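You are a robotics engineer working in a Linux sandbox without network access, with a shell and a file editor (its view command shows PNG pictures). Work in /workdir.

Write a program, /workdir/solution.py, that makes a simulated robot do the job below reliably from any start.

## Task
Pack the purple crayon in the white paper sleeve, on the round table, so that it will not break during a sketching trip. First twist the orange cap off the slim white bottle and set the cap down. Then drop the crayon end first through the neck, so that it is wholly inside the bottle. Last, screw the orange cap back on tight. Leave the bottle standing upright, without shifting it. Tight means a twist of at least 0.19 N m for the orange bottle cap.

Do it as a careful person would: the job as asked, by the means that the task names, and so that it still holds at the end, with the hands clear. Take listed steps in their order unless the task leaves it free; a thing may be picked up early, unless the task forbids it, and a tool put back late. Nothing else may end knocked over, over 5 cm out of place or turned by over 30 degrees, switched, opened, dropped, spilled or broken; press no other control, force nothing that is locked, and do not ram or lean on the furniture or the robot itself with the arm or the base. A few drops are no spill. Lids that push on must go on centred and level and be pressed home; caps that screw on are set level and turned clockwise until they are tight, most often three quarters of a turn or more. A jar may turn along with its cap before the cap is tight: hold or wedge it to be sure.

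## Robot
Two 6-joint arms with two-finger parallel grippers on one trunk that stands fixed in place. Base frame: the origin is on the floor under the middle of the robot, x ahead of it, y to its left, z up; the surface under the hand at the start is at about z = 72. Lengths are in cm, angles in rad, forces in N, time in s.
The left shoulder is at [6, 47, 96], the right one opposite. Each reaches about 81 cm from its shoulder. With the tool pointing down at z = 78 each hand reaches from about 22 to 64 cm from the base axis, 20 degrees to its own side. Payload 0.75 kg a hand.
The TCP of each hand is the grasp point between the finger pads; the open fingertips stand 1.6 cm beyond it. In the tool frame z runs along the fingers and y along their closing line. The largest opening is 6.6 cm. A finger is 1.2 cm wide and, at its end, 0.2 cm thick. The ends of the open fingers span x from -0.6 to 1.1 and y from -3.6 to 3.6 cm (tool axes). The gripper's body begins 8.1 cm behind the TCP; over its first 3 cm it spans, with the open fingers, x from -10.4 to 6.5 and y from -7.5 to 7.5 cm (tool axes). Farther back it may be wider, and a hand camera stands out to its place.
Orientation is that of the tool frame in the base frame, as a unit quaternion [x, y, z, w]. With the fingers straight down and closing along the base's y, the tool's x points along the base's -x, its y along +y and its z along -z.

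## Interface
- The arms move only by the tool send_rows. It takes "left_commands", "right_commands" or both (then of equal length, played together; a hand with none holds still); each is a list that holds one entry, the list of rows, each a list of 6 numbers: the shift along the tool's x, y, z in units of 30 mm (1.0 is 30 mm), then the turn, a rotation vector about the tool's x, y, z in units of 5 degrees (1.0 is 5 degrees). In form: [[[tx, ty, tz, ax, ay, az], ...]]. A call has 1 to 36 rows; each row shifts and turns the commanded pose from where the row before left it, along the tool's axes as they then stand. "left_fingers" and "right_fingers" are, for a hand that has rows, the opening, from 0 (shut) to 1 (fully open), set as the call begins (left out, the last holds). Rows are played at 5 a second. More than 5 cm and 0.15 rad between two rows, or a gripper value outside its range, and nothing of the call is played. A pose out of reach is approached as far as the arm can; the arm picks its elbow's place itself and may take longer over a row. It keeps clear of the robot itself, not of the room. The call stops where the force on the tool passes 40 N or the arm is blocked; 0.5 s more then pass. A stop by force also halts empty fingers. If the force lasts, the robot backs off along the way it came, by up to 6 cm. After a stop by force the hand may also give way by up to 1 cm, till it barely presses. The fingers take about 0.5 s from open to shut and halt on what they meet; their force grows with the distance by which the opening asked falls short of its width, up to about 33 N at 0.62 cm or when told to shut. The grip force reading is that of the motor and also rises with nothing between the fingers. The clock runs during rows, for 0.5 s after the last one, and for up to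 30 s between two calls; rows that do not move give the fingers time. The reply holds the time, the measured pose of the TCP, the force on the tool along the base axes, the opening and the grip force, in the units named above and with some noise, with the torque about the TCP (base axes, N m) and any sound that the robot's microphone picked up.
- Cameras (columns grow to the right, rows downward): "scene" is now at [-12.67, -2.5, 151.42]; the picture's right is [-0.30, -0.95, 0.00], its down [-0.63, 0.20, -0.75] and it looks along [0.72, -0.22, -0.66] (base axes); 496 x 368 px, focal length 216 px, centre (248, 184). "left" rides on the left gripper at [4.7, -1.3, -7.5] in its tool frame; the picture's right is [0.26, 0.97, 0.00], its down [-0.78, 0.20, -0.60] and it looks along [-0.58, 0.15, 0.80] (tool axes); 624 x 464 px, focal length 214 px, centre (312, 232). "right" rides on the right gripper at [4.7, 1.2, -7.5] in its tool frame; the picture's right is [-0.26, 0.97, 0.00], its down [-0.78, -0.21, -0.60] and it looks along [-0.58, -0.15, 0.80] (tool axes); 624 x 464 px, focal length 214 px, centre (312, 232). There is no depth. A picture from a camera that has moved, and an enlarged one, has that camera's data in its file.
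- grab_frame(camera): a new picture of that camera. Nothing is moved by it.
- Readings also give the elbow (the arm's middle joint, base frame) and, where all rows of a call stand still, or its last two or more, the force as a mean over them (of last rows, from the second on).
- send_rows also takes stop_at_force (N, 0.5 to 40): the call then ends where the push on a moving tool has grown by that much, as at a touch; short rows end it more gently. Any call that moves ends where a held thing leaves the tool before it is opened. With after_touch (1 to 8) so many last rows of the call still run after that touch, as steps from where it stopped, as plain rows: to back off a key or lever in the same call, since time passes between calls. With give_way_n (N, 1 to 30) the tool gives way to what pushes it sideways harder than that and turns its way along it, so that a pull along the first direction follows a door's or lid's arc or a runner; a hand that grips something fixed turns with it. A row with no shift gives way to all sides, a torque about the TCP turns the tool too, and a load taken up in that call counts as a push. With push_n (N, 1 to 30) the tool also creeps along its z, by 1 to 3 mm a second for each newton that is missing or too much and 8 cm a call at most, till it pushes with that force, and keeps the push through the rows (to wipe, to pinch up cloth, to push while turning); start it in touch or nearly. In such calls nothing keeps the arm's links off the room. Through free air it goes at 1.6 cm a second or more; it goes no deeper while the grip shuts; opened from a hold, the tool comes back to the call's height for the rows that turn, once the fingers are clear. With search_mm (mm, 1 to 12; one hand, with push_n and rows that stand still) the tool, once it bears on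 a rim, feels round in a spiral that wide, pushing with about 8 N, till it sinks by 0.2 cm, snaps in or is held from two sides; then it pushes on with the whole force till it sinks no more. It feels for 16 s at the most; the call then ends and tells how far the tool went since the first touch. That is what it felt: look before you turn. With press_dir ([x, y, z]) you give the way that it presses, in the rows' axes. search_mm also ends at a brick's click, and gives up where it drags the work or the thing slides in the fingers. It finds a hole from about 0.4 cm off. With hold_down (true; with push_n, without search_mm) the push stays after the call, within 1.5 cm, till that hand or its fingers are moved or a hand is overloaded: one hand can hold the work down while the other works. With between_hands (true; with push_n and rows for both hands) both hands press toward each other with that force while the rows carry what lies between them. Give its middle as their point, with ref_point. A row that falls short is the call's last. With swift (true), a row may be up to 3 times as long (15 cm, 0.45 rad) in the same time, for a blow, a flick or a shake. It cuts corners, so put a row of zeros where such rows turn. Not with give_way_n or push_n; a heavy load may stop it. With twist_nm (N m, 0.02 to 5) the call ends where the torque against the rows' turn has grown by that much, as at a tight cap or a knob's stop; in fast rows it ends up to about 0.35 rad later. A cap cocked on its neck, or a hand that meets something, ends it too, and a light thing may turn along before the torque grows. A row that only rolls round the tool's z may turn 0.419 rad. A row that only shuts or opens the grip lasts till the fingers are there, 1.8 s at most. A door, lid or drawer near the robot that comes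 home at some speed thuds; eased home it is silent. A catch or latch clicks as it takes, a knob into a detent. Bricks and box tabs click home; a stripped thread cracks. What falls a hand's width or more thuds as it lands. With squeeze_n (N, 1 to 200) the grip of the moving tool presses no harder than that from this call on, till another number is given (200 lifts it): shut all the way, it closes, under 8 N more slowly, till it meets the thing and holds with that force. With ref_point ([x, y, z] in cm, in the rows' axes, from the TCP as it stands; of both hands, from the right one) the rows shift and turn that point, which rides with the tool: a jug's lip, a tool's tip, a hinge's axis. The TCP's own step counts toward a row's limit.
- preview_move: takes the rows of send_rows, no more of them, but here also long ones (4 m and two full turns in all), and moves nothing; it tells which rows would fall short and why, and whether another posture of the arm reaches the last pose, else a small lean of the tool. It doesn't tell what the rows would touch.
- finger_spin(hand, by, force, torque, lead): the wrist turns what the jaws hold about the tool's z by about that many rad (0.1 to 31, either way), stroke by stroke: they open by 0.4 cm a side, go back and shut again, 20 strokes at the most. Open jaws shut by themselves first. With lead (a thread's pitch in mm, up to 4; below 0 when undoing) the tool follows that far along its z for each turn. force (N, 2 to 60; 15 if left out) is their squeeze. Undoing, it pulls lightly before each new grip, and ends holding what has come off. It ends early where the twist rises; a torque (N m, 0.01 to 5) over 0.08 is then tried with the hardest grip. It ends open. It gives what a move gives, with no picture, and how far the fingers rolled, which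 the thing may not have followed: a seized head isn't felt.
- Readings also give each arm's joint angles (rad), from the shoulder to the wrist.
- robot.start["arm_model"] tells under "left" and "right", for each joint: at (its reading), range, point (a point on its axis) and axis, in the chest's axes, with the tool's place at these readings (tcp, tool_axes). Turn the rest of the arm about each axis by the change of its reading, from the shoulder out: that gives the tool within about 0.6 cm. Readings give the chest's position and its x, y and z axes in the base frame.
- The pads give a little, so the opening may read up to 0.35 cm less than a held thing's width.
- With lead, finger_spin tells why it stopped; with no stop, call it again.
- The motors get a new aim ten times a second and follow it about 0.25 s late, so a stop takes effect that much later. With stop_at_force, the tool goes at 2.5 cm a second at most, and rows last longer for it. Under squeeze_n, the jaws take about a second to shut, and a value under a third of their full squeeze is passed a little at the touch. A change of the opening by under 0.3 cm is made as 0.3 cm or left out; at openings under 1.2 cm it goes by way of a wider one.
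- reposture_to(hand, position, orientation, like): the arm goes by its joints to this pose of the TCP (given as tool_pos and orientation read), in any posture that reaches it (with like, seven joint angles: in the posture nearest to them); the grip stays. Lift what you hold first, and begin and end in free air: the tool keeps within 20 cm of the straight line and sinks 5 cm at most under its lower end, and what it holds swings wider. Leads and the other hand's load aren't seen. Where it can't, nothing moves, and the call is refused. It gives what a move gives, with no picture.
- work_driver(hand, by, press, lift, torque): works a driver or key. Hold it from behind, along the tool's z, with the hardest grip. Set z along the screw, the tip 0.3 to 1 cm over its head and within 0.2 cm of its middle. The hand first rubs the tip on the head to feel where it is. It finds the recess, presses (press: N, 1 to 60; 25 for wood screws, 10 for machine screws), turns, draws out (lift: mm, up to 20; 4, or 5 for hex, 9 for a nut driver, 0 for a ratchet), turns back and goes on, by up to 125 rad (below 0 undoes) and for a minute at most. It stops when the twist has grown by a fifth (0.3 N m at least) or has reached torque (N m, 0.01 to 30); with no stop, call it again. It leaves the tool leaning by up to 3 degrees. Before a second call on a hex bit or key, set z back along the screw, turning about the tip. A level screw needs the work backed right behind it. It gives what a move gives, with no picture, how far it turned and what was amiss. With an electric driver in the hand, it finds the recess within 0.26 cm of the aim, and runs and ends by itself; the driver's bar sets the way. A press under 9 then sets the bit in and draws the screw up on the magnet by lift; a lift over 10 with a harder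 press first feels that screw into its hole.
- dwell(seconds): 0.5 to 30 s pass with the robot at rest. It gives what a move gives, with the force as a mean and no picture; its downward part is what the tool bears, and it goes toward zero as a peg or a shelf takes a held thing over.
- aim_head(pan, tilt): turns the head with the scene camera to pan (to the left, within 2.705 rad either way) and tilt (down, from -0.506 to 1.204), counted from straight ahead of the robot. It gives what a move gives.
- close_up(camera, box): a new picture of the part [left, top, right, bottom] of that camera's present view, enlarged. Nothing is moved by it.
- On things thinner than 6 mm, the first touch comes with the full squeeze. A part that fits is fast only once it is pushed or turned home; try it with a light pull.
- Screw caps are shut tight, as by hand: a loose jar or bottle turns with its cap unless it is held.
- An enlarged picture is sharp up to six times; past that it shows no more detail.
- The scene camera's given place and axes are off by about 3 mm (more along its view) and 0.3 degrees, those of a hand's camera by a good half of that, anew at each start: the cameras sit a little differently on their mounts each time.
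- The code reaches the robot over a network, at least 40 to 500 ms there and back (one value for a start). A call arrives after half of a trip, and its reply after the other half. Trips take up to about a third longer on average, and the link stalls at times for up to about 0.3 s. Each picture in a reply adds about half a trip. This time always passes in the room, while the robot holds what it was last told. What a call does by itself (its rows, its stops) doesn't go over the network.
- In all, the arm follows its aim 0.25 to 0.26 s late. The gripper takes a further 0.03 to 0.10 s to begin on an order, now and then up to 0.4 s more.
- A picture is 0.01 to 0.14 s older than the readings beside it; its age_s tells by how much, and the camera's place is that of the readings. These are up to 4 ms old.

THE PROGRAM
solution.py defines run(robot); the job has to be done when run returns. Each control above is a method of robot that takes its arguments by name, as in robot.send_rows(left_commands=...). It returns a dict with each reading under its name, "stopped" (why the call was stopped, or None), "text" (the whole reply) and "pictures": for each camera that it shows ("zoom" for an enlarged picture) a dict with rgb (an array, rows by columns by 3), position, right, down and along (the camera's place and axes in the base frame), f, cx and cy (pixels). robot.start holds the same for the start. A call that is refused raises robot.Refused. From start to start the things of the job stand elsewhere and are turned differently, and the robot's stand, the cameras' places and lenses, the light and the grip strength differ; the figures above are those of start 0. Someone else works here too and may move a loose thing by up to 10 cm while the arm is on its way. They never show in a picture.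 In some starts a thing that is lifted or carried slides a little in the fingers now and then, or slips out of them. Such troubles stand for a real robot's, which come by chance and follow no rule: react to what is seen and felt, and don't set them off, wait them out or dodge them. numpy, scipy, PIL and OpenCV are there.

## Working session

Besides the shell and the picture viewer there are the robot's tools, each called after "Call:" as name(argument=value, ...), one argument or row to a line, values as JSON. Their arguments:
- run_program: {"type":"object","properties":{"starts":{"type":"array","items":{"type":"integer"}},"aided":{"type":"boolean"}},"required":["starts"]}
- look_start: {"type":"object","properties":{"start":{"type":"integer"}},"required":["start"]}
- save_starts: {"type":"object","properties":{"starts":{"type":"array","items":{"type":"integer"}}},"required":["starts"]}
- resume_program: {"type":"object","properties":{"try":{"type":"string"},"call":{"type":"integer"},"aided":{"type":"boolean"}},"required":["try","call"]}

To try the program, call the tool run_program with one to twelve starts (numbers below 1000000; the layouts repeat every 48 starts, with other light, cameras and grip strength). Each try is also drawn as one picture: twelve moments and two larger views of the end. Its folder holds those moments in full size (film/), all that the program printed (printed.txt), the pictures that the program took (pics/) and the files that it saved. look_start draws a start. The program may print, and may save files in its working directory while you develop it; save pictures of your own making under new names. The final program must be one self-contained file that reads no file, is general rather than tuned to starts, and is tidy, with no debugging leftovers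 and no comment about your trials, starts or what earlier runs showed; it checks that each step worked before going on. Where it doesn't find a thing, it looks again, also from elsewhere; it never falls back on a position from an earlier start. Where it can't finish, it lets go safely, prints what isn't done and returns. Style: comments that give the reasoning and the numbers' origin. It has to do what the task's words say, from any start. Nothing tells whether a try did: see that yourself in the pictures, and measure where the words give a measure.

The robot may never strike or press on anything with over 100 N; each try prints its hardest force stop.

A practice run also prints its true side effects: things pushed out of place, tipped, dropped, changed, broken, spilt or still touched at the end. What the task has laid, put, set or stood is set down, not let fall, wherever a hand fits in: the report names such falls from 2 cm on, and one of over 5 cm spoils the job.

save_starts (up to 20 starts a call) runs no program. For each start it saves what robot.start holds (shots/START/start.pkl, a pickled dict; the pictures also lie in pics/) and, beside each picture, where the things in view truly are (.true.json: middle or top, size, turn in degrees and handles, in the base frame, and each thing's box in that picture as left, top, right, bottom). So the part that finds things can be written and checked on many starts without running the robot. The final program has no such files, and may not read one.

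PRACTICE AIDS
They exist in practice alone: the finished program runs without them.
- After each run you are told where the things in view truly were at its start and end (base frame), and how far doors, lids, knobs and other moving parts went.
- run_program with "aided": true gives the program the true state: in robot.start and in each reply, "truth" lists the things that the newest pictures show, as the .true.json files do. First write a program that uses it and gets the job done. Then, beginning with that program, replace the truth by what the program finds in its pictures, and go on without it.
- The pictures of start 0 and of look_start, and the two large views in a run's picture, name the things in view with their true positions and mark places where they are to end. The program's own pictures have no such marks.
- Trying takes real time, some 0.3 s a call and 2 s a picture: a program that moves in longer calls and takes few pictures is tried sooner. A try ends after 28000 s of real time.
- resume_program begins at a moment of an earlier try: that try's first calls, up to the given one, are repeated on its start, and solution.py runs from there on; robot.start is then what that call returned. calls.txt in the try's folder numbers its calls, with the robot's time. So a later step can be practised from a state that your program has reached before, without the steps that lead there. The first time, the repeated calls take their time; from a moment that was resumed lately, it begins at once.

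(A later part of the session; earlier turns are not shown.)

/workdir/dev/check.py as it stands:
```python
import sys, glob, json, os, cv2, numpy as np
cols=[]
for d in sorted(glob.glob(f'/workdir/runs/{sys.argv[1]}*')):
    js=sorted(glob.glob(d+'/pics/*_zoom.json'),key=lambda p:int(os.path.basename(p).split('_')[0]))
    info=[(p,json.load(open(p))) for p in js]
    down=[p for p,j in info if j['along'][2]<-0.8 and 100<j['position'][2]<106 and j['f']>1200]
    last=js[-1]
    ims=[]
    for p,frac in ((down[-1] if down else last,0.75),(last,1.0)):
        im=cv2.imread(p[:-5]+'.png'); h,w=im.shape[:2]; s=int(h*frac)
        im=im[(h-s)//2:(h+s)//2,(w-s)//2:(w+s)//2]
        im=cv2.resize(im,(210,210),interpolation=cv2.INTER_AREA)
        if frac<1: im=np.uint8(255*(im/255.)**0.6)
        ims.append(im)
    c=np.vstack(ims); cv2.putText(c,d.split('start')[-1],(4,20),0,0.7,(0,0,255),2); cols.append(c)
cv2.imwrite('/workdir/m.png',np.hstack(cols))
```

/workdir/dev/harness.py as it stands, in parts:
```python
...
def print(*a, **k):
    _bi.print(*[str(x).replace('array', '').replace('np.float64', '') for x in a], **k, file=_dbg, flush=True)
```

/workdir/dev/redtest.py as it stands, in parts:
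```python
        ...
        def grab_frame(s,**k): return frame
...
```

View /workdir/m2.png

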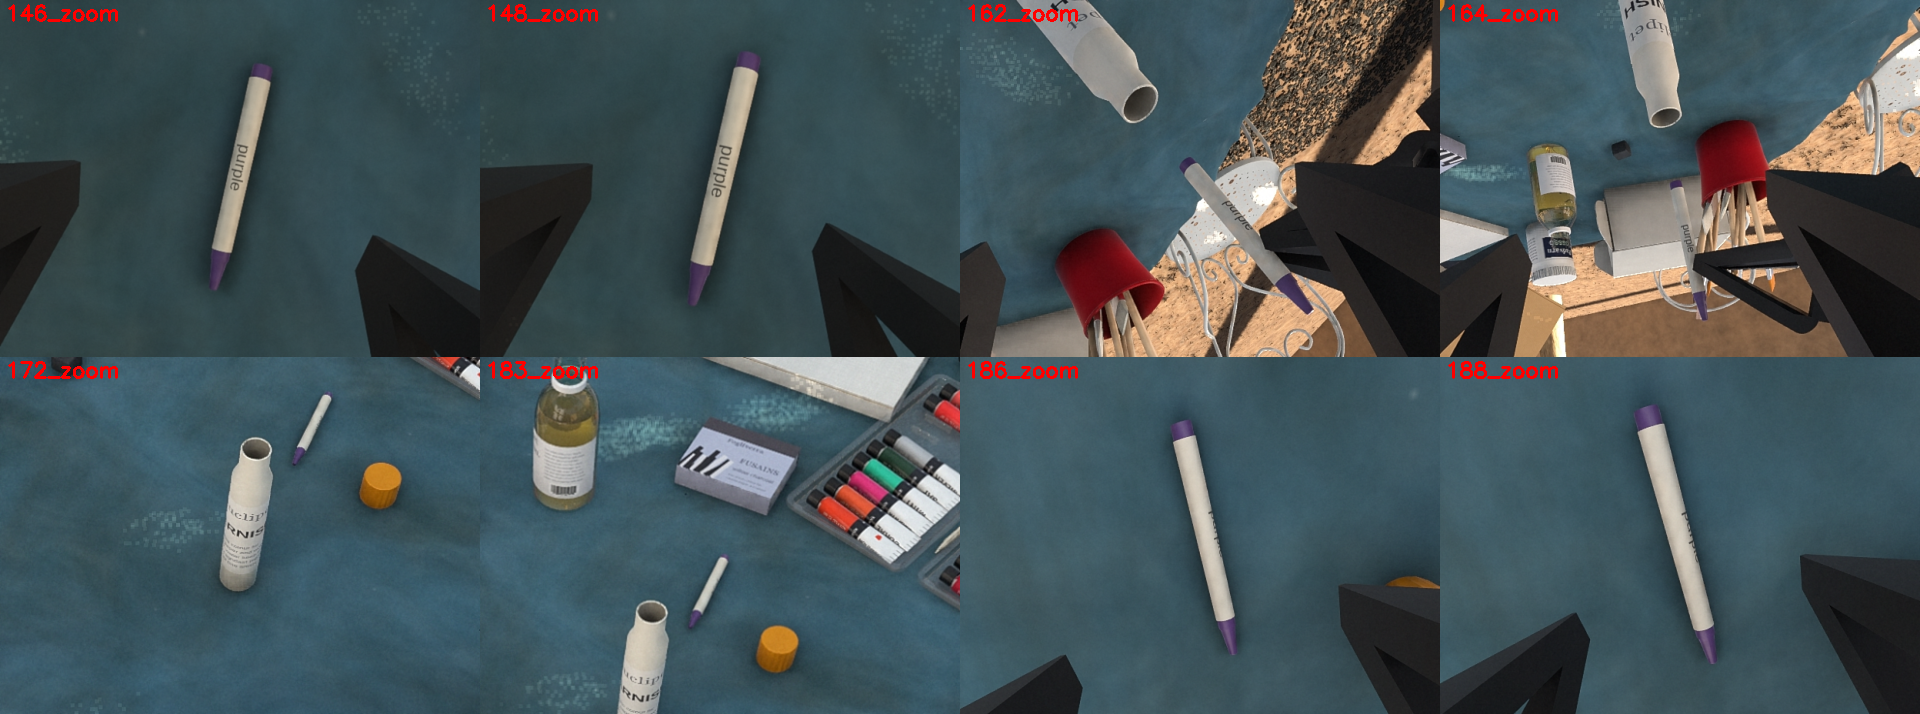

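Call:
run_program(
  starts=[291,292,293,294,295,296,297,298,299,300,301,302],
)

```text
start 291: the program ran to its end; ended at 572 s after 330 calls; force stops 0; side effects: none; picture: runs/121_start291/film.png
truly, at the start (base frame, cm): empty varnish bottle middle [58.6, -25.4, 79.5], turned -101.0 degrees; crayon middle [49.1, 6.8, 72.4], turned -151.0 degrees; orange bottle cap middle [58.6, -25.4, 86.6], turned -101.0 degrees; white bottle cap middle [33.5, -43.6, 73.1], turned -135.0 degrees
truly, at the end (base frame, cm): empty varnish bottle middle [58.7, -25.2, 79.5], turned -95.0 degrees; crayon middle [58.8, -25.1, 77.0], turned -118.0 degrees; white bottle cap middle [33.5, -43.6, 73.1], turned -135.0 degrees; water tub middle [43.3, -62.5, 78.2], turned -153.0 degrees; orange bottle cap middle [58.7, -25.2, 86.6], turned 10.0 degrees
truly, parts that move: charcoal box tray slides from 0 (shut) to 82 (open) mm: 0 at the start, 0 to 0 on the way, 0 at the end
recap: the cap does not go over the neck
Done.

start 292: the program ran to its end; ended at 287 s after 195 calls; force stops 0; side effects: none; picture: runs/121_start292/film.png
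truly, at the start (base frame, cm): empty varnish bottle middle [38.8, -19.6, 79.5], turned 82.0 degrees; crayon middle [40.7, 4.8, 72.4], turned -97.0 degrees; orange bottle cap middle [38.8, -19.6, 86.6], turned 82.0 degrees; white bottle cap middle [30.0, -47.1, 73.1], turned -135.0 degrees; narrow white paintbrush middle [62.2, 4.0, 79.2], turned -157.0 degrees; water tub middle [39.8, -66.0, 78.2], turned -153.0 degrees; wide orange flat paintbrush middle [65.4, 11.1, 83.9], turned -107.0 degrees; black round paintbrush middle [67.0, 1.4, 84.4], turned -153.0 degrees; capped round paintbrush middle [68.4, 2.9, 85.7], turned -147.0 degrees; wide white paintbrush middle [65.2, 4.1, 79.3], turned -138.0 degrees; dark flat paintbrush middle [66.9, 9.7, 83.5], turned -115.0 degrees; fine round paintbrush middle [67.3, 2.5, 83.2], turned -130.0 degrees; small dark flat paintbrush middle [66.5, 8.9, 81.7], turned -114.0 degrees; brown round paintbrush middle [67.7, 2.9, 82.8], turned -130.0 degrees; medium flat paintbrush middle [67.2, 7.9, 82.1], turned -99.0 degrees
truly, at the end (base frame, cm): empty varnish bottle middle [38.8, -19.5, 79.5], turned 92.0 degrees; crayon middle [38.8, -19.3, 77.0], turned -83.0 degrees; orange bottle cap middle [38.8, -19.5, 86.6], turned -170.0 degrees; white bottle cap middle [30.0, -47.1, 73.1], turned -135.0 degrees; water tub middle [39.8, -66.0, 78.2], turned -153.0 degrees
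truly, parts that move: charcoal box tray slides from 0 (shut) to 82 (open) mm: 0 at the start, 0 to 0 on the way, 0 at the end
Done.

start 293: the program ran to its end; ended at 391 s after 301 calls; force stops 0; side effects: none; picture: runs/121_start293/film.png
truly, at the start (base frame, cm): empty varnish bottle middle [36.3, -7.4, 79.5], turned 33.0 degrees; crayon middle [49.4, 8.6, 72.4], turned -103.0 degrees; orange bottle cap middle [36.3, -7.4, 86.6], turned 33.0 degrees
truly, at the end (base frame, cm): empty varnish bottle middle [36.3, -7.4, 79.5], turned 35.0 degrees; crayon middle [36.3, -7.3, 76.9], turned 41.0 degrees; white bottle cap middle [30.0, -40.0, 73.1], turned -135.0 degrees; water tub middle [39.8, -59.0, 78.2], turned -153.0 degrees; orange bottle cap middle [36.3, -7.4, 86.6], turned 137.0 degrees; paint tube middle [54.6, -48.5, 72.7], turned 130.0 degrees
pack: the crayon is not where it was
pack: the left fingers read 0.0 cm on a thing of 0.84 cm
pack: the left arm was stopped: stopped in row 6 (left hand): the held thing left the tool; the commanded pose is now the measured one
Done.

start 294: the program ran to its end; ended at 347 s after 246 calls; force stops 0; side effects: none; picture: runs/121_start294/film.png
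truly, at the start (base frame, cm): empty varnish bottle middle [55.2, -7.2, 79.5], turned 153.0 degrees; crayon middle [52.0, -0.9, 72.4], turned 68.0 degrees; orange bottle cap middle [55.2, -7.2, 86.6], turned 153.0 degrees; narrow white paintbrush middle [62.2, 11.1, 79.2], turned -157.0 degrees; wide orange flat paintbrush middle [65.4, 18.1, 83.9], turned -107.0 degrees; white bottle cap middle [30.0, -40.0, 73.1], turned -135.0 degrees; black round paintbrush middle [67.0, 8.5, 84.4], turned -153.0 degrees
truly, at the end (base frame, cm): empty varnish bottle middle [55.0, -7.3, 79.5], turned 145.0 degrees; crayon middle [55.0, -7.2, 76.9], turned 118.0 degrees; white bottle cap middle [30.0, -40.0, 73.1], turned -135.0 degrees; water tub middle [39.7, -59.0, 78.2], turned -153.0 degrees
Done.

start 295: the program ran to its end; ended at 354 s after 251 calls; force stops 0; side effects: none; picture: runs/121_start295/film.png
truly, at the start (base frame, cm): empty varnish bottle middle [53.1, -13.8, 79.5], turned -75.0 degrees; crayon middle [42.0, -12.4, 72.4], turned -130.0 degrees; orange bottle cap middle [53.1, -13.8, 86.6], turned -75.0 degrees; white bottle cap middle [26.4, -43.6, 73.1], turned -135.0 degrees; narrow white paintbrush middle [58.6, 7.6, 79.2], turned -157.0 degrees; wide orange flat paintbrush middle [61.9, 14.6, 83.9], turned -107.0 degrees; black round paintbrush middle [63.5, 4.9, 84.4], turned -153.0 degrees; capped round paintbrush middle [64.9, 6.4, 85.7], turned -147.0 degrees; wide white paintbrush middle [61.6, 7.6, 79.3], turned -138.0 degrees; fine round paintbrush middle [63.8, 6.0, 83.2], turned -130.0 degrees; dark flat paintbrush middle [63.4, 13.2, 83.5], turned -115.0 degrees; brown round paintbrush middle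 [64.2, 6.4, 82.8], turned -130.0 degrees; small dark flat paintbrush middle [62.9, 12.4, 81.7], turned -114.0 degrees; paint tube middle [51.1, -52.1, 72.7], turned 130.0 degrees; medium flat paintbrush middle [63.7, 11.4, 82.1], turned -99.0 degrees; paint tube middle [61.7, -42.4, 72.7], turned 131.0 degrees
truly, at the end (base frame, cm): empty varnish bottle middle [53.4, -13.6, 79.5], turned -84.0 degrees; crayon middle [53.3, -13.6, 77.0], turned -153.0 degrees; white bottle cap middle [26.4, -43.6, 73.1], turned -135.0 degrees; water tub middle [36.2, -62.5, 78.2], turned -153.0 degrees; orange bottle cap middle [53.4, -13.6, 86.6], turned 25.0 degrees; paint tube middle [51.1, -52.1, 72.7], turned 130.0 degrees
truly, parts that move: charcoal box tray slides from 0 (shut) to 82 (open) mm: 0 at the start, 0 to 0 on the way, 0 at the end
Done.

start 296: the program ran to its end; ended at 384 s after 243 calls; force stops 0; side effects: none; picture: runs/121_start296/film.png
truly, at the start (base frame, cm): empty varnish bottle middle [53.5, -15.4, 79.5], turned 75.0 degrees; crayon middle [45.2, 15.4, 72.4], turned -115.0 degrees; orange bottle cap middle [53.5, -15.4, 86.6], turned 75.0 degrees; narrow white paintbrush middle [62.2, 11.1, 79.2], turned -157.0 degrees; white bottle cap middle [30.0, -40.0, 73.1], turned -135.0 degrees; black round paintbrush middle [67.0, 8.5, 84.4], turned -153.0 degrees; wide orange flat paintbrush middle [65.4, 18.2, 83.9], turned -107.0 degrees; capped round paintbrush middle [68.4, 10.0, 85.7], turned -147.0 degrees; wide white paintbrush middle [65.2, 11.2, 79.3], turned -138.0 degrees
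truly, at the end (base frame, cm): empty varnish bottle middle [53.6, -15.2, 79.5], turned 74.0 degrees; crayon middle [53.7, -15.2, 76.9], turned 72.0 degrees; white bottle cap middle [30.0, -40.0, 73.1], turned -135.0 degrees; water tub middle [39.8, -59.0, 78.2], turned -153.0 degrees; orange bottle cap middle [53.6, -15.2, 86.6], turned -174.0 degrees; paint tube middle [54.6, -48.5, 72.7], turned 130.0 degrees
truly, parts that move: charcoal box tray slides from 0 (shut) to 82 (open) mm: 0 at the start, 0 to 0 on the way, 0 at the end
Done.

start 297: the program ran to its end; ended at 272 s after 201 calls; force stops 0; side effects: none; picture: runs/121_start297/film.png
truly, at the start (base frame, cm): empty varnish bottle middle [39.0, -15.7, 79.5], turned 86.0 degrees; crayon middle [31.5, 7.2, 72.4], turned -150.0 degrees; orange bottle cap middle [39.0, -15.7, 86.6], turned 86.0 degrees; white bottle cap middle [30.0, -40.0, 73.1], turned -135.0 degrees; narrow white paintbrush middle [62.2, 11.1, 79.2], turned -157.0 degrees; black round paintbrush middle [67.0, 8.5, 84.4], turned -153.0 degrees; wide orange flat paintbrush middle [65.4, 18.1, 83.9], turned -107.0 degrees
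truly, at the end (base frame, cm): empty varnish bottle middle [39.2, -16.0, 79.5], turned 83.0 degrees; crayon middle [39.0, -16.1, 77.0], turned 8.0 degrees; white bottle cap middle [30.0, -40.0, 73.1], turned -135.0 degrees; orange bottle cap middle [39.2, -16.0, 86.6], turned -168.0 degrees; water tub middle [39.7, -59.0, 78.2], turned -153.0 degrees
truly, parts that move: charcoal box tray slides from 0 (shut) to 82 (open) mm: 0 at the start, 0 to 0 on the way, 0 at the end
Done.

start 298: the program ran to its end; ended at 305 s after 198 calls; force stops 0; side effects: none; picture: runs/121_start298/film.png
truly, at the start (base frame, cm): empty varnish bottle middle [36.7, -15.6, 79.5], turned 69.0 degrees; crayon middle [49.6, 2.8, 72.4], turned -30.0 degrees; orange bottle cap middle [36.7, -15.6, 86.6], turned 69.0 degrees; narrow white paintbrush middle [62.2, 4.0, 79.2], turned -157.0 degrees; wide orange flat paintbrush middle [65.4, 11.1, 83.9], turned -107.0 degrees; black round paintbrush middle [67.0, 1.4, 84.4], turned -153.0 degrees; capped round paintbrush middle [68.4, 2.9, 85.7], turned -147.0 degrees; wide white paintbrush middle [65.2, 4.1, 79.3], turned -138.0 degrees; fine round paintbrush middle [67.3, 2.5, 83.2], turned -130.0 degrees; dark flat paintbrush middle [66.9, 9.7, 83.5], turned -115.0 degrees; brown round paintbrush middle [67.7, 2.9, 82.8], turned -130.0 degrees; small dark flat paintbrush middle [66.5, 8.9, 81.7], turned -114.0 degrees
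truly, at the end (base frame, cm): empty varnish bottle middle [36.7, -15.7, 79.5], turned 73.0 degrees; crayon middle [36.7, -15.8, 77.0], turned 68.0 degrees; orange bottle cap middle [36.7, -15.7, 86.6], turned 179.0 degrees; white bottle cap middle [30.0, -47.1, 73.1], turned -135.0 degrees; water tub middle [39.7, -66.0, 78.2], turned -153.0 degrees
Done.

start 299: the program ran to its end; ended at 260 s after 204 calls; force stops 0; side effects: none; picture: runs/121_start299/film.png
truly, at the start (base frame, cm): empty varnish bottle middle [42.6, -4.4, 79.5], turned -156.0 degrees; crayon middle [41.4, 9.0, 72.4], turned -36.0 degrees; orange bottle cap middle [42.6, -4.4, 86.6], turned -156.0 degrees; narrow white paintbrush middle [62.2, 11.1, 79.2], turned -157.0 degrees; wide orange flat paintbrush middle [65.4, 18.1, 83.9], turned -107.0 degrees; black round paintbrush middle [67.0, 8.5, 84.4], turned -153.0 degrees; capped round paintbrush middle [68.4, 10.0, 85.7], turned -147.0 degrees; dark flat paintbrush middle [66.9, 16.8, 83.5], turned -115.0 degrees; wide white paintbrush middle [65.2, 11.2, 79.3], turned -138.0 degrees; fine round paintbrush middle [67.3, 9.6, 83.2], turned -130.0 degrees; small dark flat paintbrush middle [66.5, 16.0, 81.7], turned -114.0 degrees; medium flat paintbrush middle [67.2, 14.9, 82.1], turned -99.0 degrees; brown round paintbrush middle [67.7, 9.9, 82.8], turned -130.0 degrees; orange round paintbrush middle [68.5, 12.0, 84.0], turned -142.0 degrees; red brush pot middle [63.2, 12.6, 77.0], turned -135.0 degrees
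truly, at the end (base frame, cm): empty varnish bottle middle [42.6, -4.7, 79.5], turned -157.0 degrees; crayon middle [42.3, -4.6, 77.0], turned -22.0 degrees; white bottle cap middle [30.0, -40.0, 73.1], turned -135.0 degrees; water tub middle [39.7, -59.0, 78.2], turned -153.0 degrees; orange bottle cap middle [42.6, -4.7, 86.6], turned -48.0 degrees; paint tube middle [54.6, -48.5, 72.7], turned 130.0 degrees
Done.

start 300: the program ran to its end; ended at 267 s after 204 calls; force stops 0; side effects: none; picture: runs/121_start300/film.png
truly, at the start (base frame, cm): empty varnish bottle middle [37.6, -6.2, 79.5], turned -153.0 degrees; crayon middle [51.1, -4.6, 72.4], turned -75.0 degrees; orange bottle cap middle [37.6, -6.2, 86.6], turned -153.0 degrees; white bottle cap middle [30.0, -40.0, 73.1], turned -135.0 degrees; narrow white paintbrush middle [62.2, 11.1, 79.2], turned -157.0 degrees; black round paintbrush middle [67.0, 8.5, 84.4], turned -153.0 degrees; wide orange flat paintbrush middle [65.4, 18.2, 83.9], turned -107.0 degrees
truly, at the end (base frame, cm): empty varnish bottle middle [37.3, -6.2, 79.5], turned -137.0 degrees; crayon middle [36.9, -6.8, 77.0], turned -179.0 degrees; white bottle cap middle [30.0, -40.0, 73.1], turned -135.0 degrees; water tub middle [39.8, -59.0, 78.2], turned -153.0 degrees; orange bottle cap middle [37.3, -6.2, 86.6], turned -42.0 degrees
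Done.

start 301: the program ran to its end; ended at 340 s after 208 calls; force stops 0; side effects: none; picture: runs/121_start301/film.png
truly, at the start (base frame, cm): empty varnish bottle middle [41.5, -10.8, 79.5], turned -142.0 degrees; crayon middle [48.8, 3.0, 72.4], turned -17.0 degrees; orange bottle cap middle [41.5, -10.8, 86.6], turned -142.0 degrees; white bottle cap middle [33.5, -43.6, 73.1], turned -135.0 degrees
truly, at the end (base frame, cm): empty varnish bottle middle [41.5, -10.9, 79.5], turned -146.0 degrees; crayon middle [41.6, -10.7, 77.0], turned -119.0 degrees; white bottle cap middle [33.5, -43.6, 73.1], turned -135.0 degrees; orange bottle cap middle [41.5, -10.9, 86.6], turned -54.0 degrees; water tub middle [43.3, -62.5, 78.2], turned -153.0 degrees
Done.

start 302: the program ran to its end; ended at 345 s after 245 calls; force stops 0; side effects: none; picture: runs/121_start302/film.png
truly, at the start (base frame, cm): empty varnish bottle middle [46.6, -23.1, 79.5], turned -177.0 degrees; crayon middle [42.9, -9.3, 72.4], turned -17.0 degrees; orange bottle cap middle [46.6, -23.1, 86.6], turned -177.0 degrees; narrow white paintbrush middle [62.2, 11.1, 79.2], turned -157.0 degrees; white bottle cap middle [30.0, -40.0, 73.1], turned -135.0 degrees; black round paintbrush middle [67.0, 8.5, 84.4], turned -153.0 degrees; capped round paintbrush middle [68.4, 10.0, 85.7], turned -147.0 degrees; wide white paintbrush middle [65.2, 11.2, 79.3], turned -138.0 degrees; fine round paintbrush middle [67.3, 9.6, 83.2], turned -130.0 degrees
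truly, at the end (base frame, cm): empty varnish bottle middle [46.6, -23.0, 79.5], turned -173.0 degrees; crayon middle [46.6, -22.8, 77.0], turned -66.0 degrees; white bottle cap middle [30.0, -40.0, 73.1], turned -135.0 degrees; orange bottle cap middle [46.6, -23.0, 86.6], turned -59.0 degrees; water tub middle [39.8, -59.0, 78.2], turned -153.0 degrees
truly, parts that move: charcoal box tray slides from 0 (shut) to 82 (open) mm: 0 at the start, 0 to 0 on the way, 0 at the end
Done.
```

```bash
cd /workdir && python dev/check.py 121 && ls runs/121_start291/pics | grep png | tr '\n' ' ' && echo && ls runs/121_start293/pics | grep png | tr '\n' ' '
```

```text
000_left.png 000_right.png 000_scene.png 003_zoom.png 004_zoom.png 006_zoom.png 007_zoom.png 008_scene.png 010_zoom.png 013_zoom.png 015_zoom.png 018_zoom.png 020_zoom.png 023_zoom.png 027_zoom.png 031_zoom.png 044_zoom.png 056_zoom.png 058_zoom.png 061_zoom.png 063_zoom.png 066_zoom.png 068_zoom.png 071_zoom.png 075_zoom.png 076_zoom.png 077_scene.png 080_zoom.png 088_zoom.png 091_zoom.png 139_zoom.png 140_zoom.png 141_zoom.png 142_zoom.png 143_zoom.png 144_zoom.png 145_zoom.png 146_zoom.png 147_zoom.png 148_scene.png 150_zoom.png 152_zoom.png 167_zoom.png 171_zoom.png 176_zoom.png 178_zoom.png 181_zoom.png 192_zoom.png 193_zoom.png 196_zoom.png 198_zoom.png 200_zoom.png 201_zoom.png 202_scene.png 205_zoom.png 206_zoom.png 213_zoom.png 215_zoom.png 221_zoom.png 225_zoom.png 228_zoom.png 233_zoom.png 238_zoom.png 241_zoom.png 246_zoom.png 275_zoom.png 276_zoom.png 277_zoom.png 278_scene.png 281_zoom.png 282_zoom.png 288_zoom.png 290_zoom.png 297_zoom.png 300_zoom.png 341_zoom.png 342_zoom.png 345_zoom.png 356_zoom.png 361_zoom.png 367_zoom.png 376_zoom.png 
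000_left.png 000_right.png 000_scene.png 003_zoom.png 004_zoom.png 005_zoom.png 006_zoom.png 008_scene.png 010_zoom.png 012_zoom.png 015_zoom.png 017_zoom.png 019_zoom.png 022_zoom.png 025_zoom.png 028_zoom.png 030_zoom.png 032_zoom.png 035_zoom.png 037_zoom.png 039_zoom.png 043_zoom.png 044_zoom.png 045_scene.png 048_zoom.png 056_zoom.png 058_zoom.png 107_zoom.png 108_zoom.png 109_zoom.png 110_zoom.png 111_zoom.png 112_zoom.png 113_zoom.png 114_zoom.png 115_zoom.png 116_scene.png 118_zoom.png 120_zoom.png 124_zoom.png 125_zoom.png 126_zoom.png 127_zoom.png 128_zoom.png 129_zoom.png 130_zoom.png 131_scene.png 134_zoom.png 136_zoom.png 152_zoom.png 153_zoom.png 154_zoom.png 155_zoom.png 156_zoom.png 157_zoom.png 158_zoom.png 159_scene.png 165_zoom.png 167_zoom.png 184_zoom.png 185_zoom.png 186_zoom.png 187_zoom.png 188_zoom.png 189_zoom.png 190_zoom.png 191_scene.png 194_zoom.png 197_zoom.png 213_zoom.png 214_zoom.png 215_scene.png 217_zoom.png 220_zoom.png 240_zoom.png 243_zoom.png 245_zoom.png 249_zoom.png 251_zoom.png 262_zoom.png 263_zoom.png 266_zoom.png 268_zoom.png 269_zoom.png 270_zoom.png 271_scene.png 274_zoom.png 275_zoom.png 281_zoom.png 284_zoom.png 292_zoom.png 294_zoom.png 336_zoom.png 337_zoom.png 
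```

View /workdir/m.png

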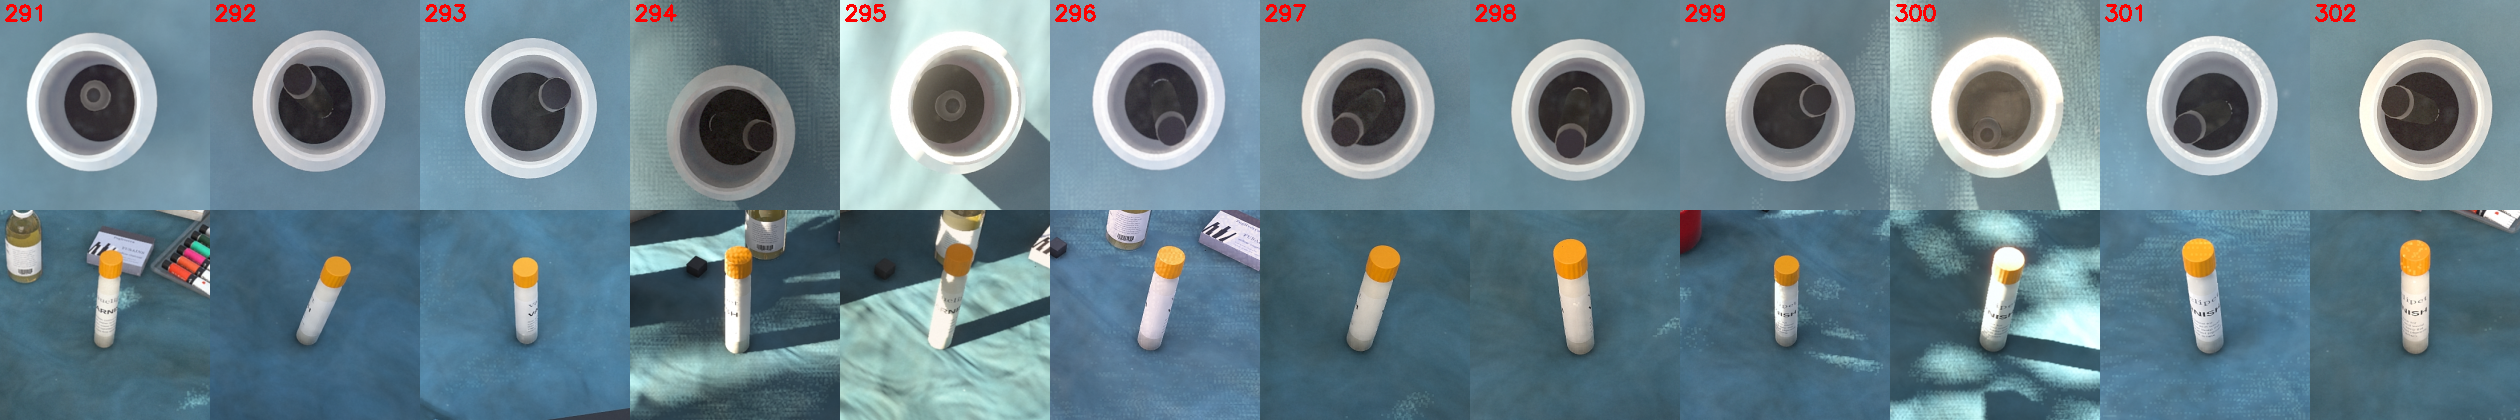

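View /workdir/runs/121_start291/film.png

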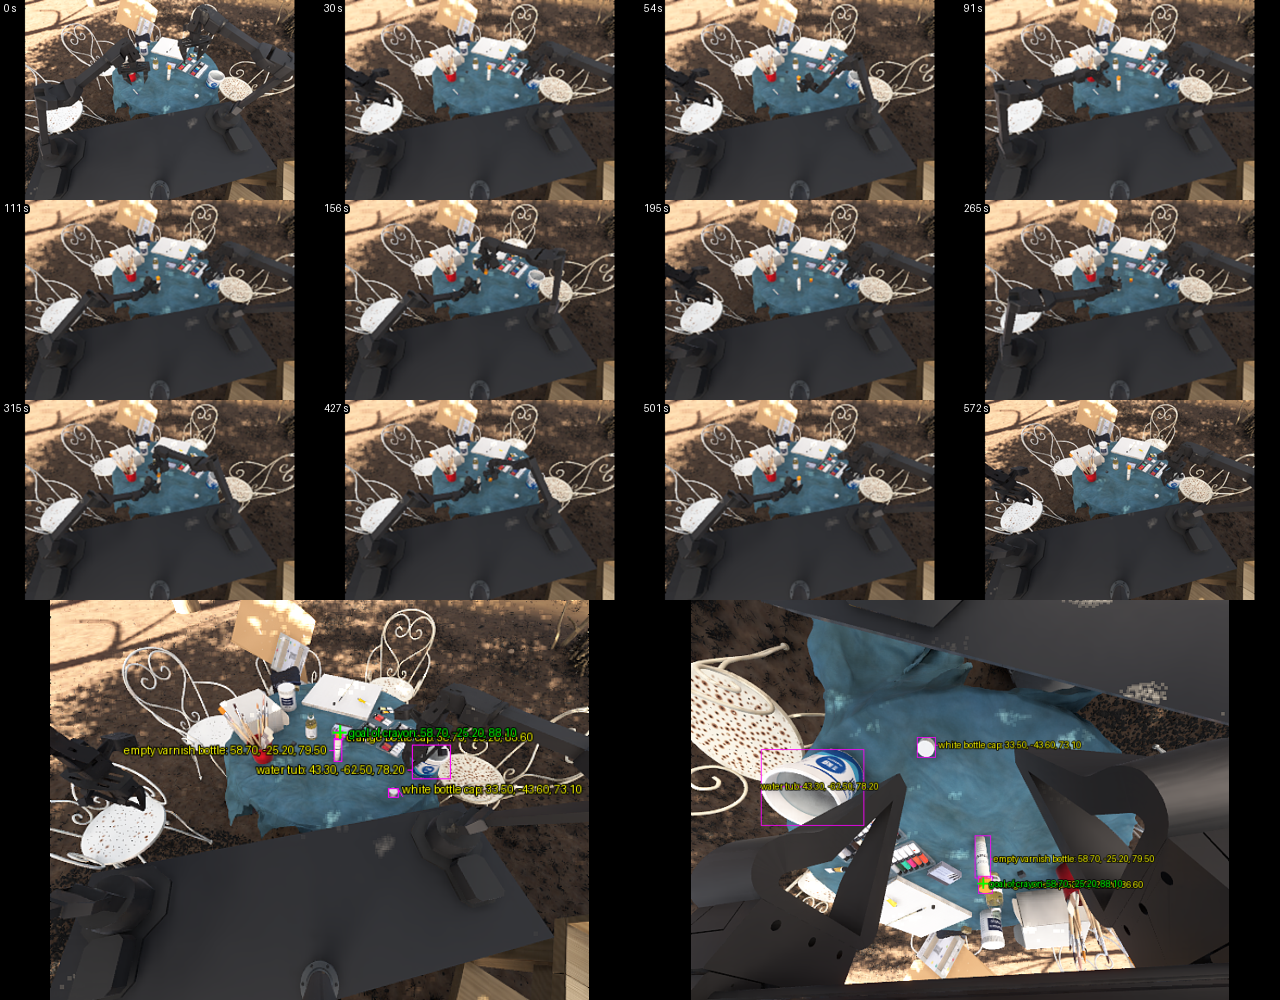

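```bash
cd /workdir && python - <<'E'
import cv2,numpy as np
def sheet(d,names,out):
    ims=[]
    for n in names:
        im=cv2.imread(d+n+'_zoom.png'); im=cv2.resize(im,(480,357),interpolation=cv2.INTER_AREA); cv2.putText(im,n,(5,20),0,0.7,(0,0,255),2); ims.append(im)
    while len(ims)%4: ims.append(0*ims[0])
    cv2.imwrite(out,np.vstack([np.hstack(ims[i:i+4]) for i in range(0,len(ims),4)]))
sheet('runs/121_start291/pics/',['213','215','221','225','228','233','238','241','246','275','297','300'],'m2.png')
sheet('runs/121_start293/pics/',['115','118','120','124','134','136','152','165','167','184','194','197','213','217','220','240'],'m3.png')
E
sed -n 100,200p runs/121_start293/calls.txt | tr '\n' ';'; echo; sed -n 165,260p runs/121_start291/calls.txt | tr '\n' ';'
```

```text
100 127.3 s send_rows;101 127.4 s close_up;102 129.8 s send_rows;103 132.3 s reposture_to;104 132.4 s close_up;105 132.6 s close_up;106 132.7 s close_up;107 133.0 s close_up;108 133.2 s close_up;109 133.4 s close_up;110 133.6 s close_up;111 133.8 s grab_frame;112 135.3 s send_rows;113 138.1 s reposture_to;114 138.2 s close_up;115 140.4 s send_rows;116 140.5 s close_up;117 141.7 s send_rows;118 143.3 s send_rows;119 145.6 s send_rows;120 146.8 s send_rows;121 148.6 s send_rows;122 151.2 s send_rows;123 152.4 s send_rows;124 153.6 s send_rows;125 154.8 s send_rows;126 157.0 s send_rows;127 159.6 s reposture_to;128 160.9 s send_rows;129 161.0 s close_up;130 161.1 s close_up;131 161.3 s close_up;132 161.6 s close_up;133 161.8 s close_up;134 162.0 s close_up;135 162.1 s close_up;136 162.4 s grab_frame;137 165.9 s send_rows;138 167.9 s reposture_to;139 169.9 s reposture_to;140 171.0 s reposture_to;141 171.1 s close_up;142 173.3 s send_rows;143 173.4 s close_up;144 174.6 s send_rows;145 176.2 s send_rows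;146 178.2 s send_rows;147 180.2 s send_rows;148 182.0 s send_rows;149 184.6 s send_rows;150 186.9 s send_rows;151 188.1 s send_rows;152 189.3 s send_rows;153 190.5 s send_rows;154 192.6 s send_rows;155 194.6 s reposture_to;156 196.6 s reposture_to;157 197.8 s send_rows;158 197.8 s close_up;159 198.0 s close_up;160 198.2 s close_up;161 198.5 s close_up;162 198.7 s close_up;163 198.9 s close_up;164 199.0 s close_up;165 199.3 s grab_frame;166 202.7 s send_rows;167 205.0 s reposture_to;168 205.1 s close_up;169 207.1 s send_rows;170 208.5 s send_rows;171 208.8 s close_up;172 210.0 s send_rows;173 211.5 s send_rows;174 213.5 s send_rows;175 215.1 s send_rows;176 218.5 s send_rows;177 221.5 s send_rows;178 222.5 s send_rows;179 223.7 s send_rows;180 224.9 s send_rows;181 227.0 s send_rows;182 228.9 s reposture_to;183 230.8 s reposture_to;184 232.0 s send_rows;185 232.1 s close_up;186 232.3 s close_up;187 232.5 s grab_frame;188 235.3 s reposture_to;189 235.4 s close_up;190 237.4 s send_rows;191 238.8 s send_rows;192 238.9 s close_up;193 242.5 s send_rows;194 243.9 s send_rows;195 246.1 s send_rows;196 248.0 s send_rows;197 251.0 s send_rows;198 254.0 s send_rows;199 255.8 s reposture_to;200 257.3 s reposture_to;
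165 280.0 s close_up;166 280.6 s close_up;167 281.2 s grab_frame;168 283.9 s reposture_to;169 286.3 s reposture_to;170 286.7 s close_up;171 287.3 s close_up;172 289.6 s send_rows;173 292.1 s send_rows;174 294.4 s send_rows;175 295.5 s send_rows;176 298.7 s reposture_to;177 299.2 s close_up;178 301.7 s send_rows;179 302.2 s close_up;180 304.2 s send_rows;181 306.5 s send_rows;182 308.8 s send_rows;183 310.4 s reposture_to;184 311.9 s reposture_to;185 312.3 s close_up;186 314.7 s send_rows;187 316.4 s send_rows;188 316.9 s close_up;189 318.9 s send_rows;190 320.7 s send_rows;191 321.1 s close_up;192 323.2 s send_rows;193 325.1 s send_rows;194 327.4 s send_rows;195 329.4 s send_rows;196 329.8 s close_up;197 332.2 s send_rows;198 334.4 s send_rows;199 336.3 s send_rows;200 336.7 s close_up;201 338.6 s send_rows;202 340.3 s send_rows;203 340.7 s close_up;204 343.2 s send_rows;205 345.2 s send_rows;206 347.4 s send_rows;207 349.3 s send_rows;208 349.8 s close_up;209 352.1 s send_rows;210 353.9 s send_rows;211 356.0 s send_rows;212 358.0 s send_rows;213 361.1 s send_rows;214 363.0 s reposture_to;215 364.6 s reposture_to;216 366.7 s send_rows;217 369.0 s send_rows;218 370.7 s send_rows;219 372.6 s send_rows;220 374.7 s send_rows;221 376.9 s send_rows;222 378.5 s send_rows;223 379.9 s send_rows;224 381.5 s send_rows;225 383.0 s send_rows;226 385.7 s send_rows;227 388.9 s reposture_to;228 390.1 s send_rows;229 392.0 s send_rows;230 394.0 s send_rows;231 396.3 s send_rows;232 398.7 s reposture_to;233 401.1 s reposture_to;234 401.5 s close_up;235 402.1 s close_up;236 402.7 s close_up;237 403.2 s grab_frame;238 405.8 s reposture_to;239 408.2 s reposture_to;240 408.7 s close_up;241 409.3 s close_up;242 411.6 s send_rows;243 414.2 s send_rows;244 416.5 s send_rows;245 417.7 s send_rows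;246 421.0 s reposture_to;247 421.4 s close_up;248 423.9 s send_rows;249 424.4 s close_up;250 426.6 s send_rows;251 429.2 s send_rows;252 431.7 s send_rows;253 433.2 s reposture_to;254 434.6 s reposture_to;255 434.9 s close_up;256 437.4 s send_rows;257 439.2 s send_rows;258 439.6 s close_up;259 441.7 s send_rows;260 443.4 s send_rows;
```

View /workdir/m2.png

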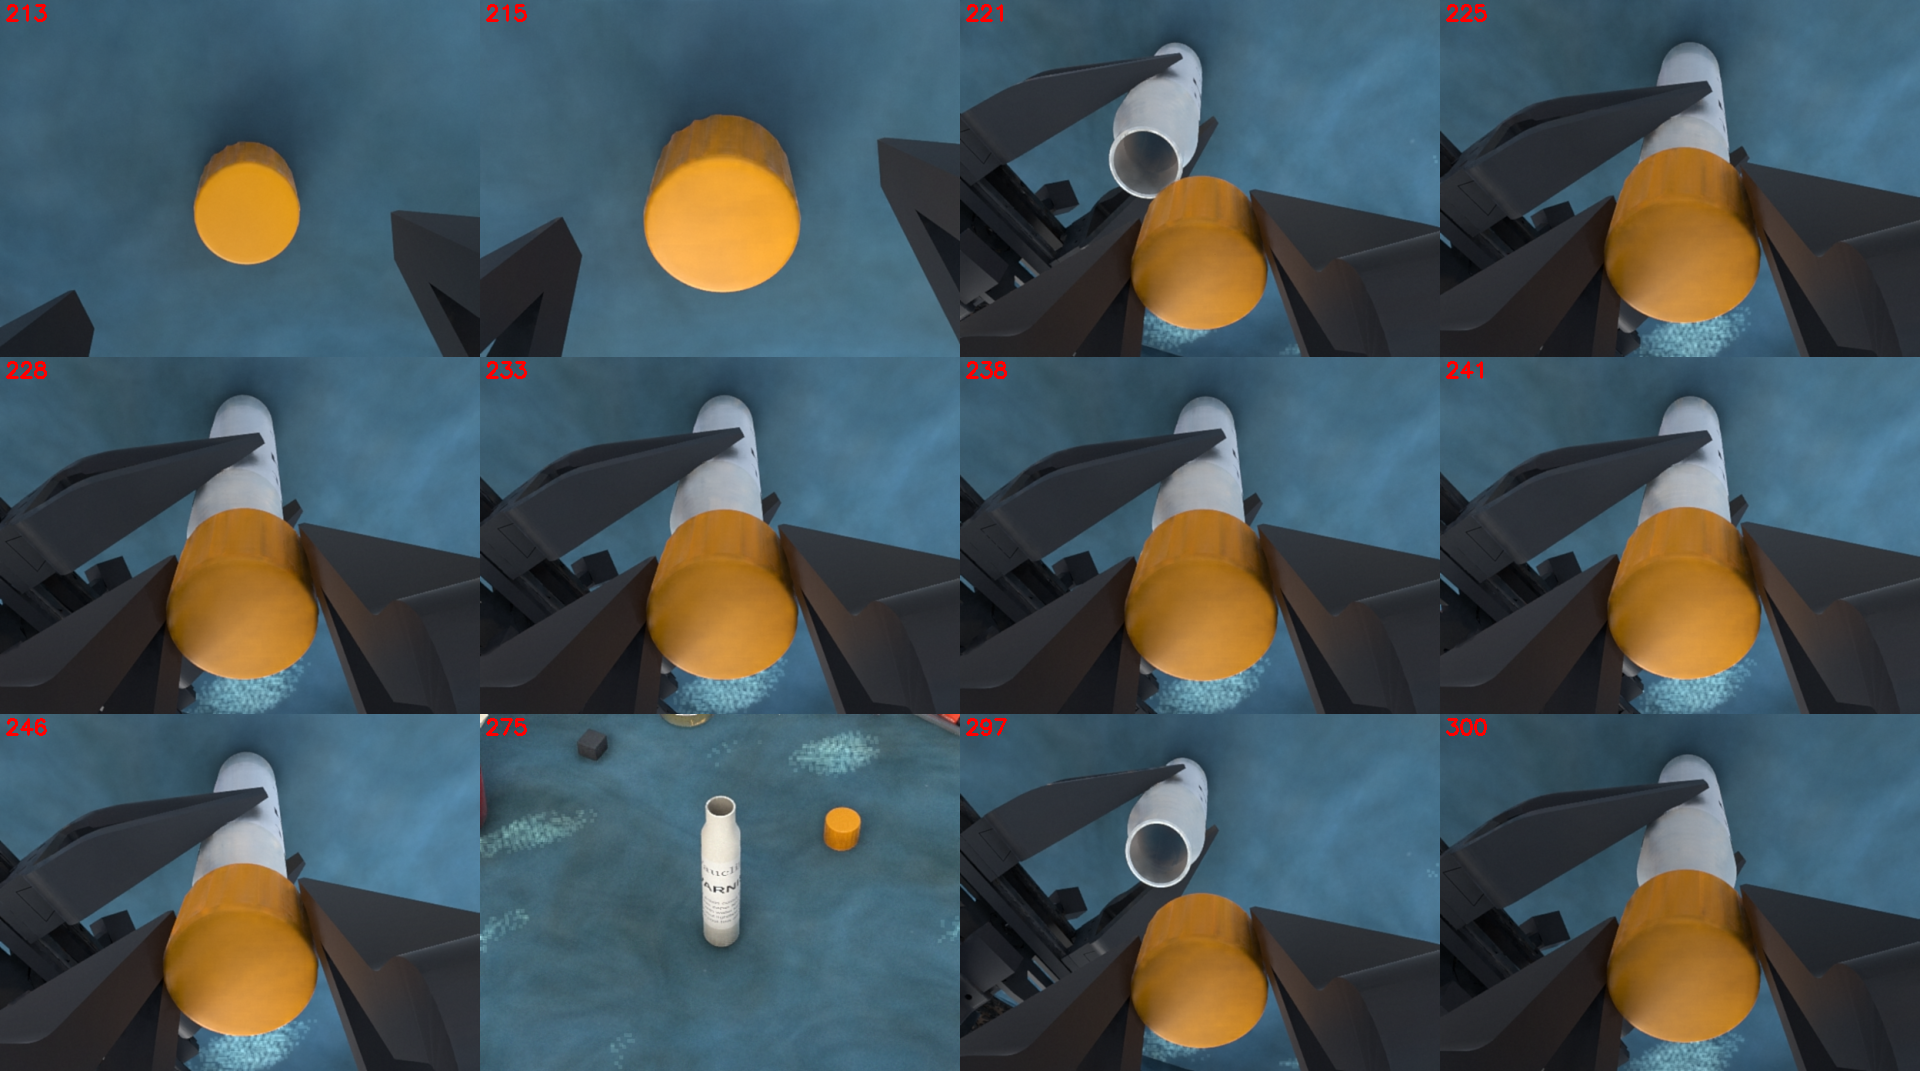

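View /workdir/m3.png

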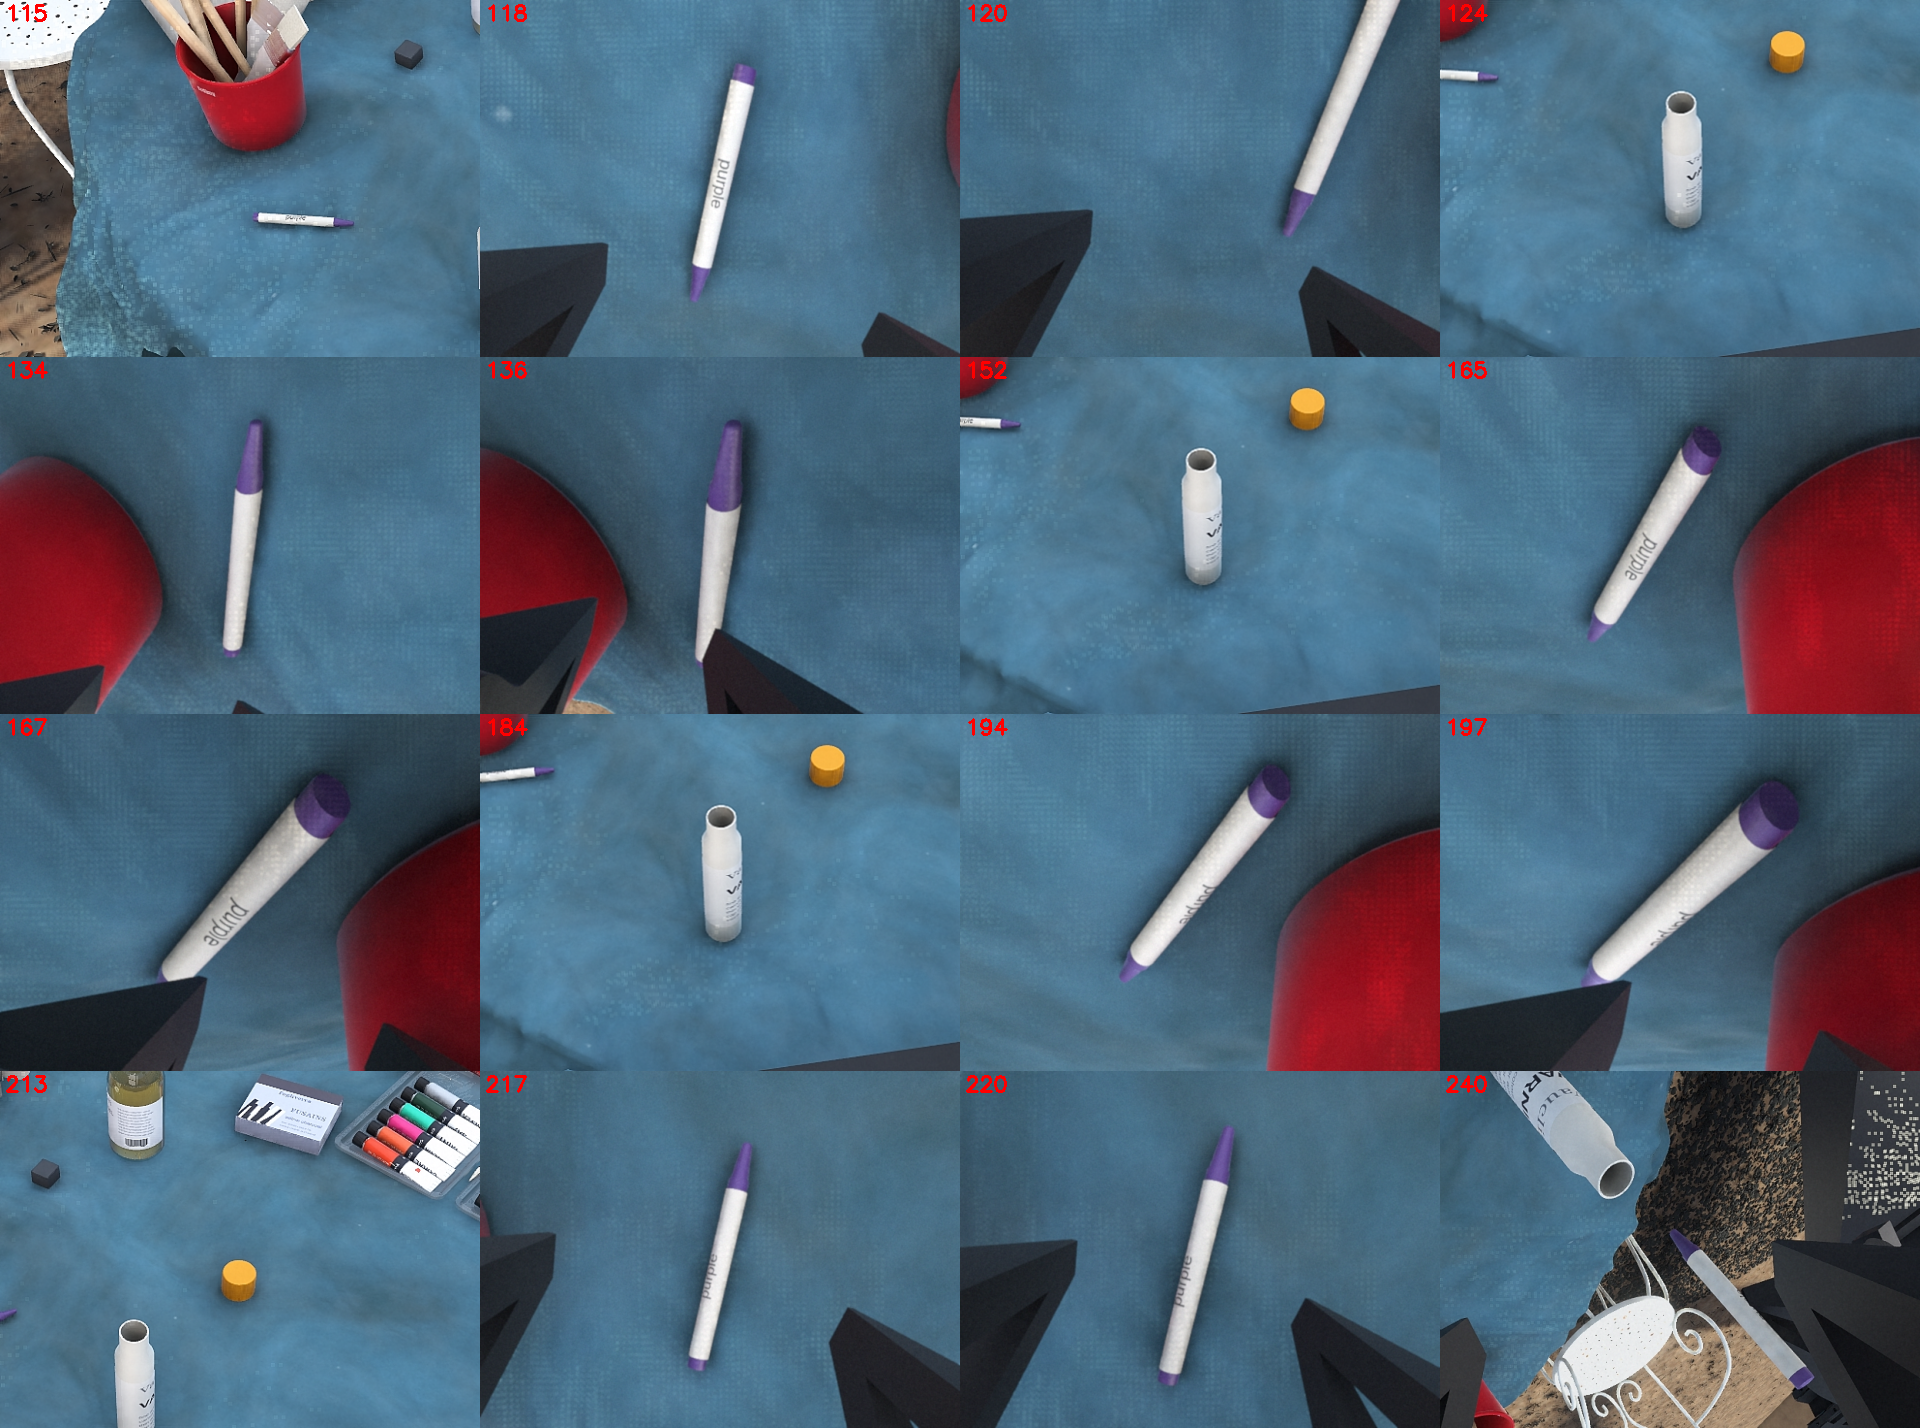

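```bash
cd /workdir && cat > solution.py <<'E'
def run(robot):
    s = robot.start
    for k in ("right_tool_pos", "right_contact_force", "right_moment", "right_grip_width", "left_tool_pos", "left_contact_force"):
        print(k, s.get(k))
    r = robot.grab_frame(camera="right")
    for t in r.get("truth", []) if not isinstance(r.get("truth"), dict) else [x for v in r["truth"].values() for x in v]:
        if "orange bottle" in str(t) or "varnish" in str(t) or "crayon" in str(t):
            print(t)
E
```

```text
(no output)
```

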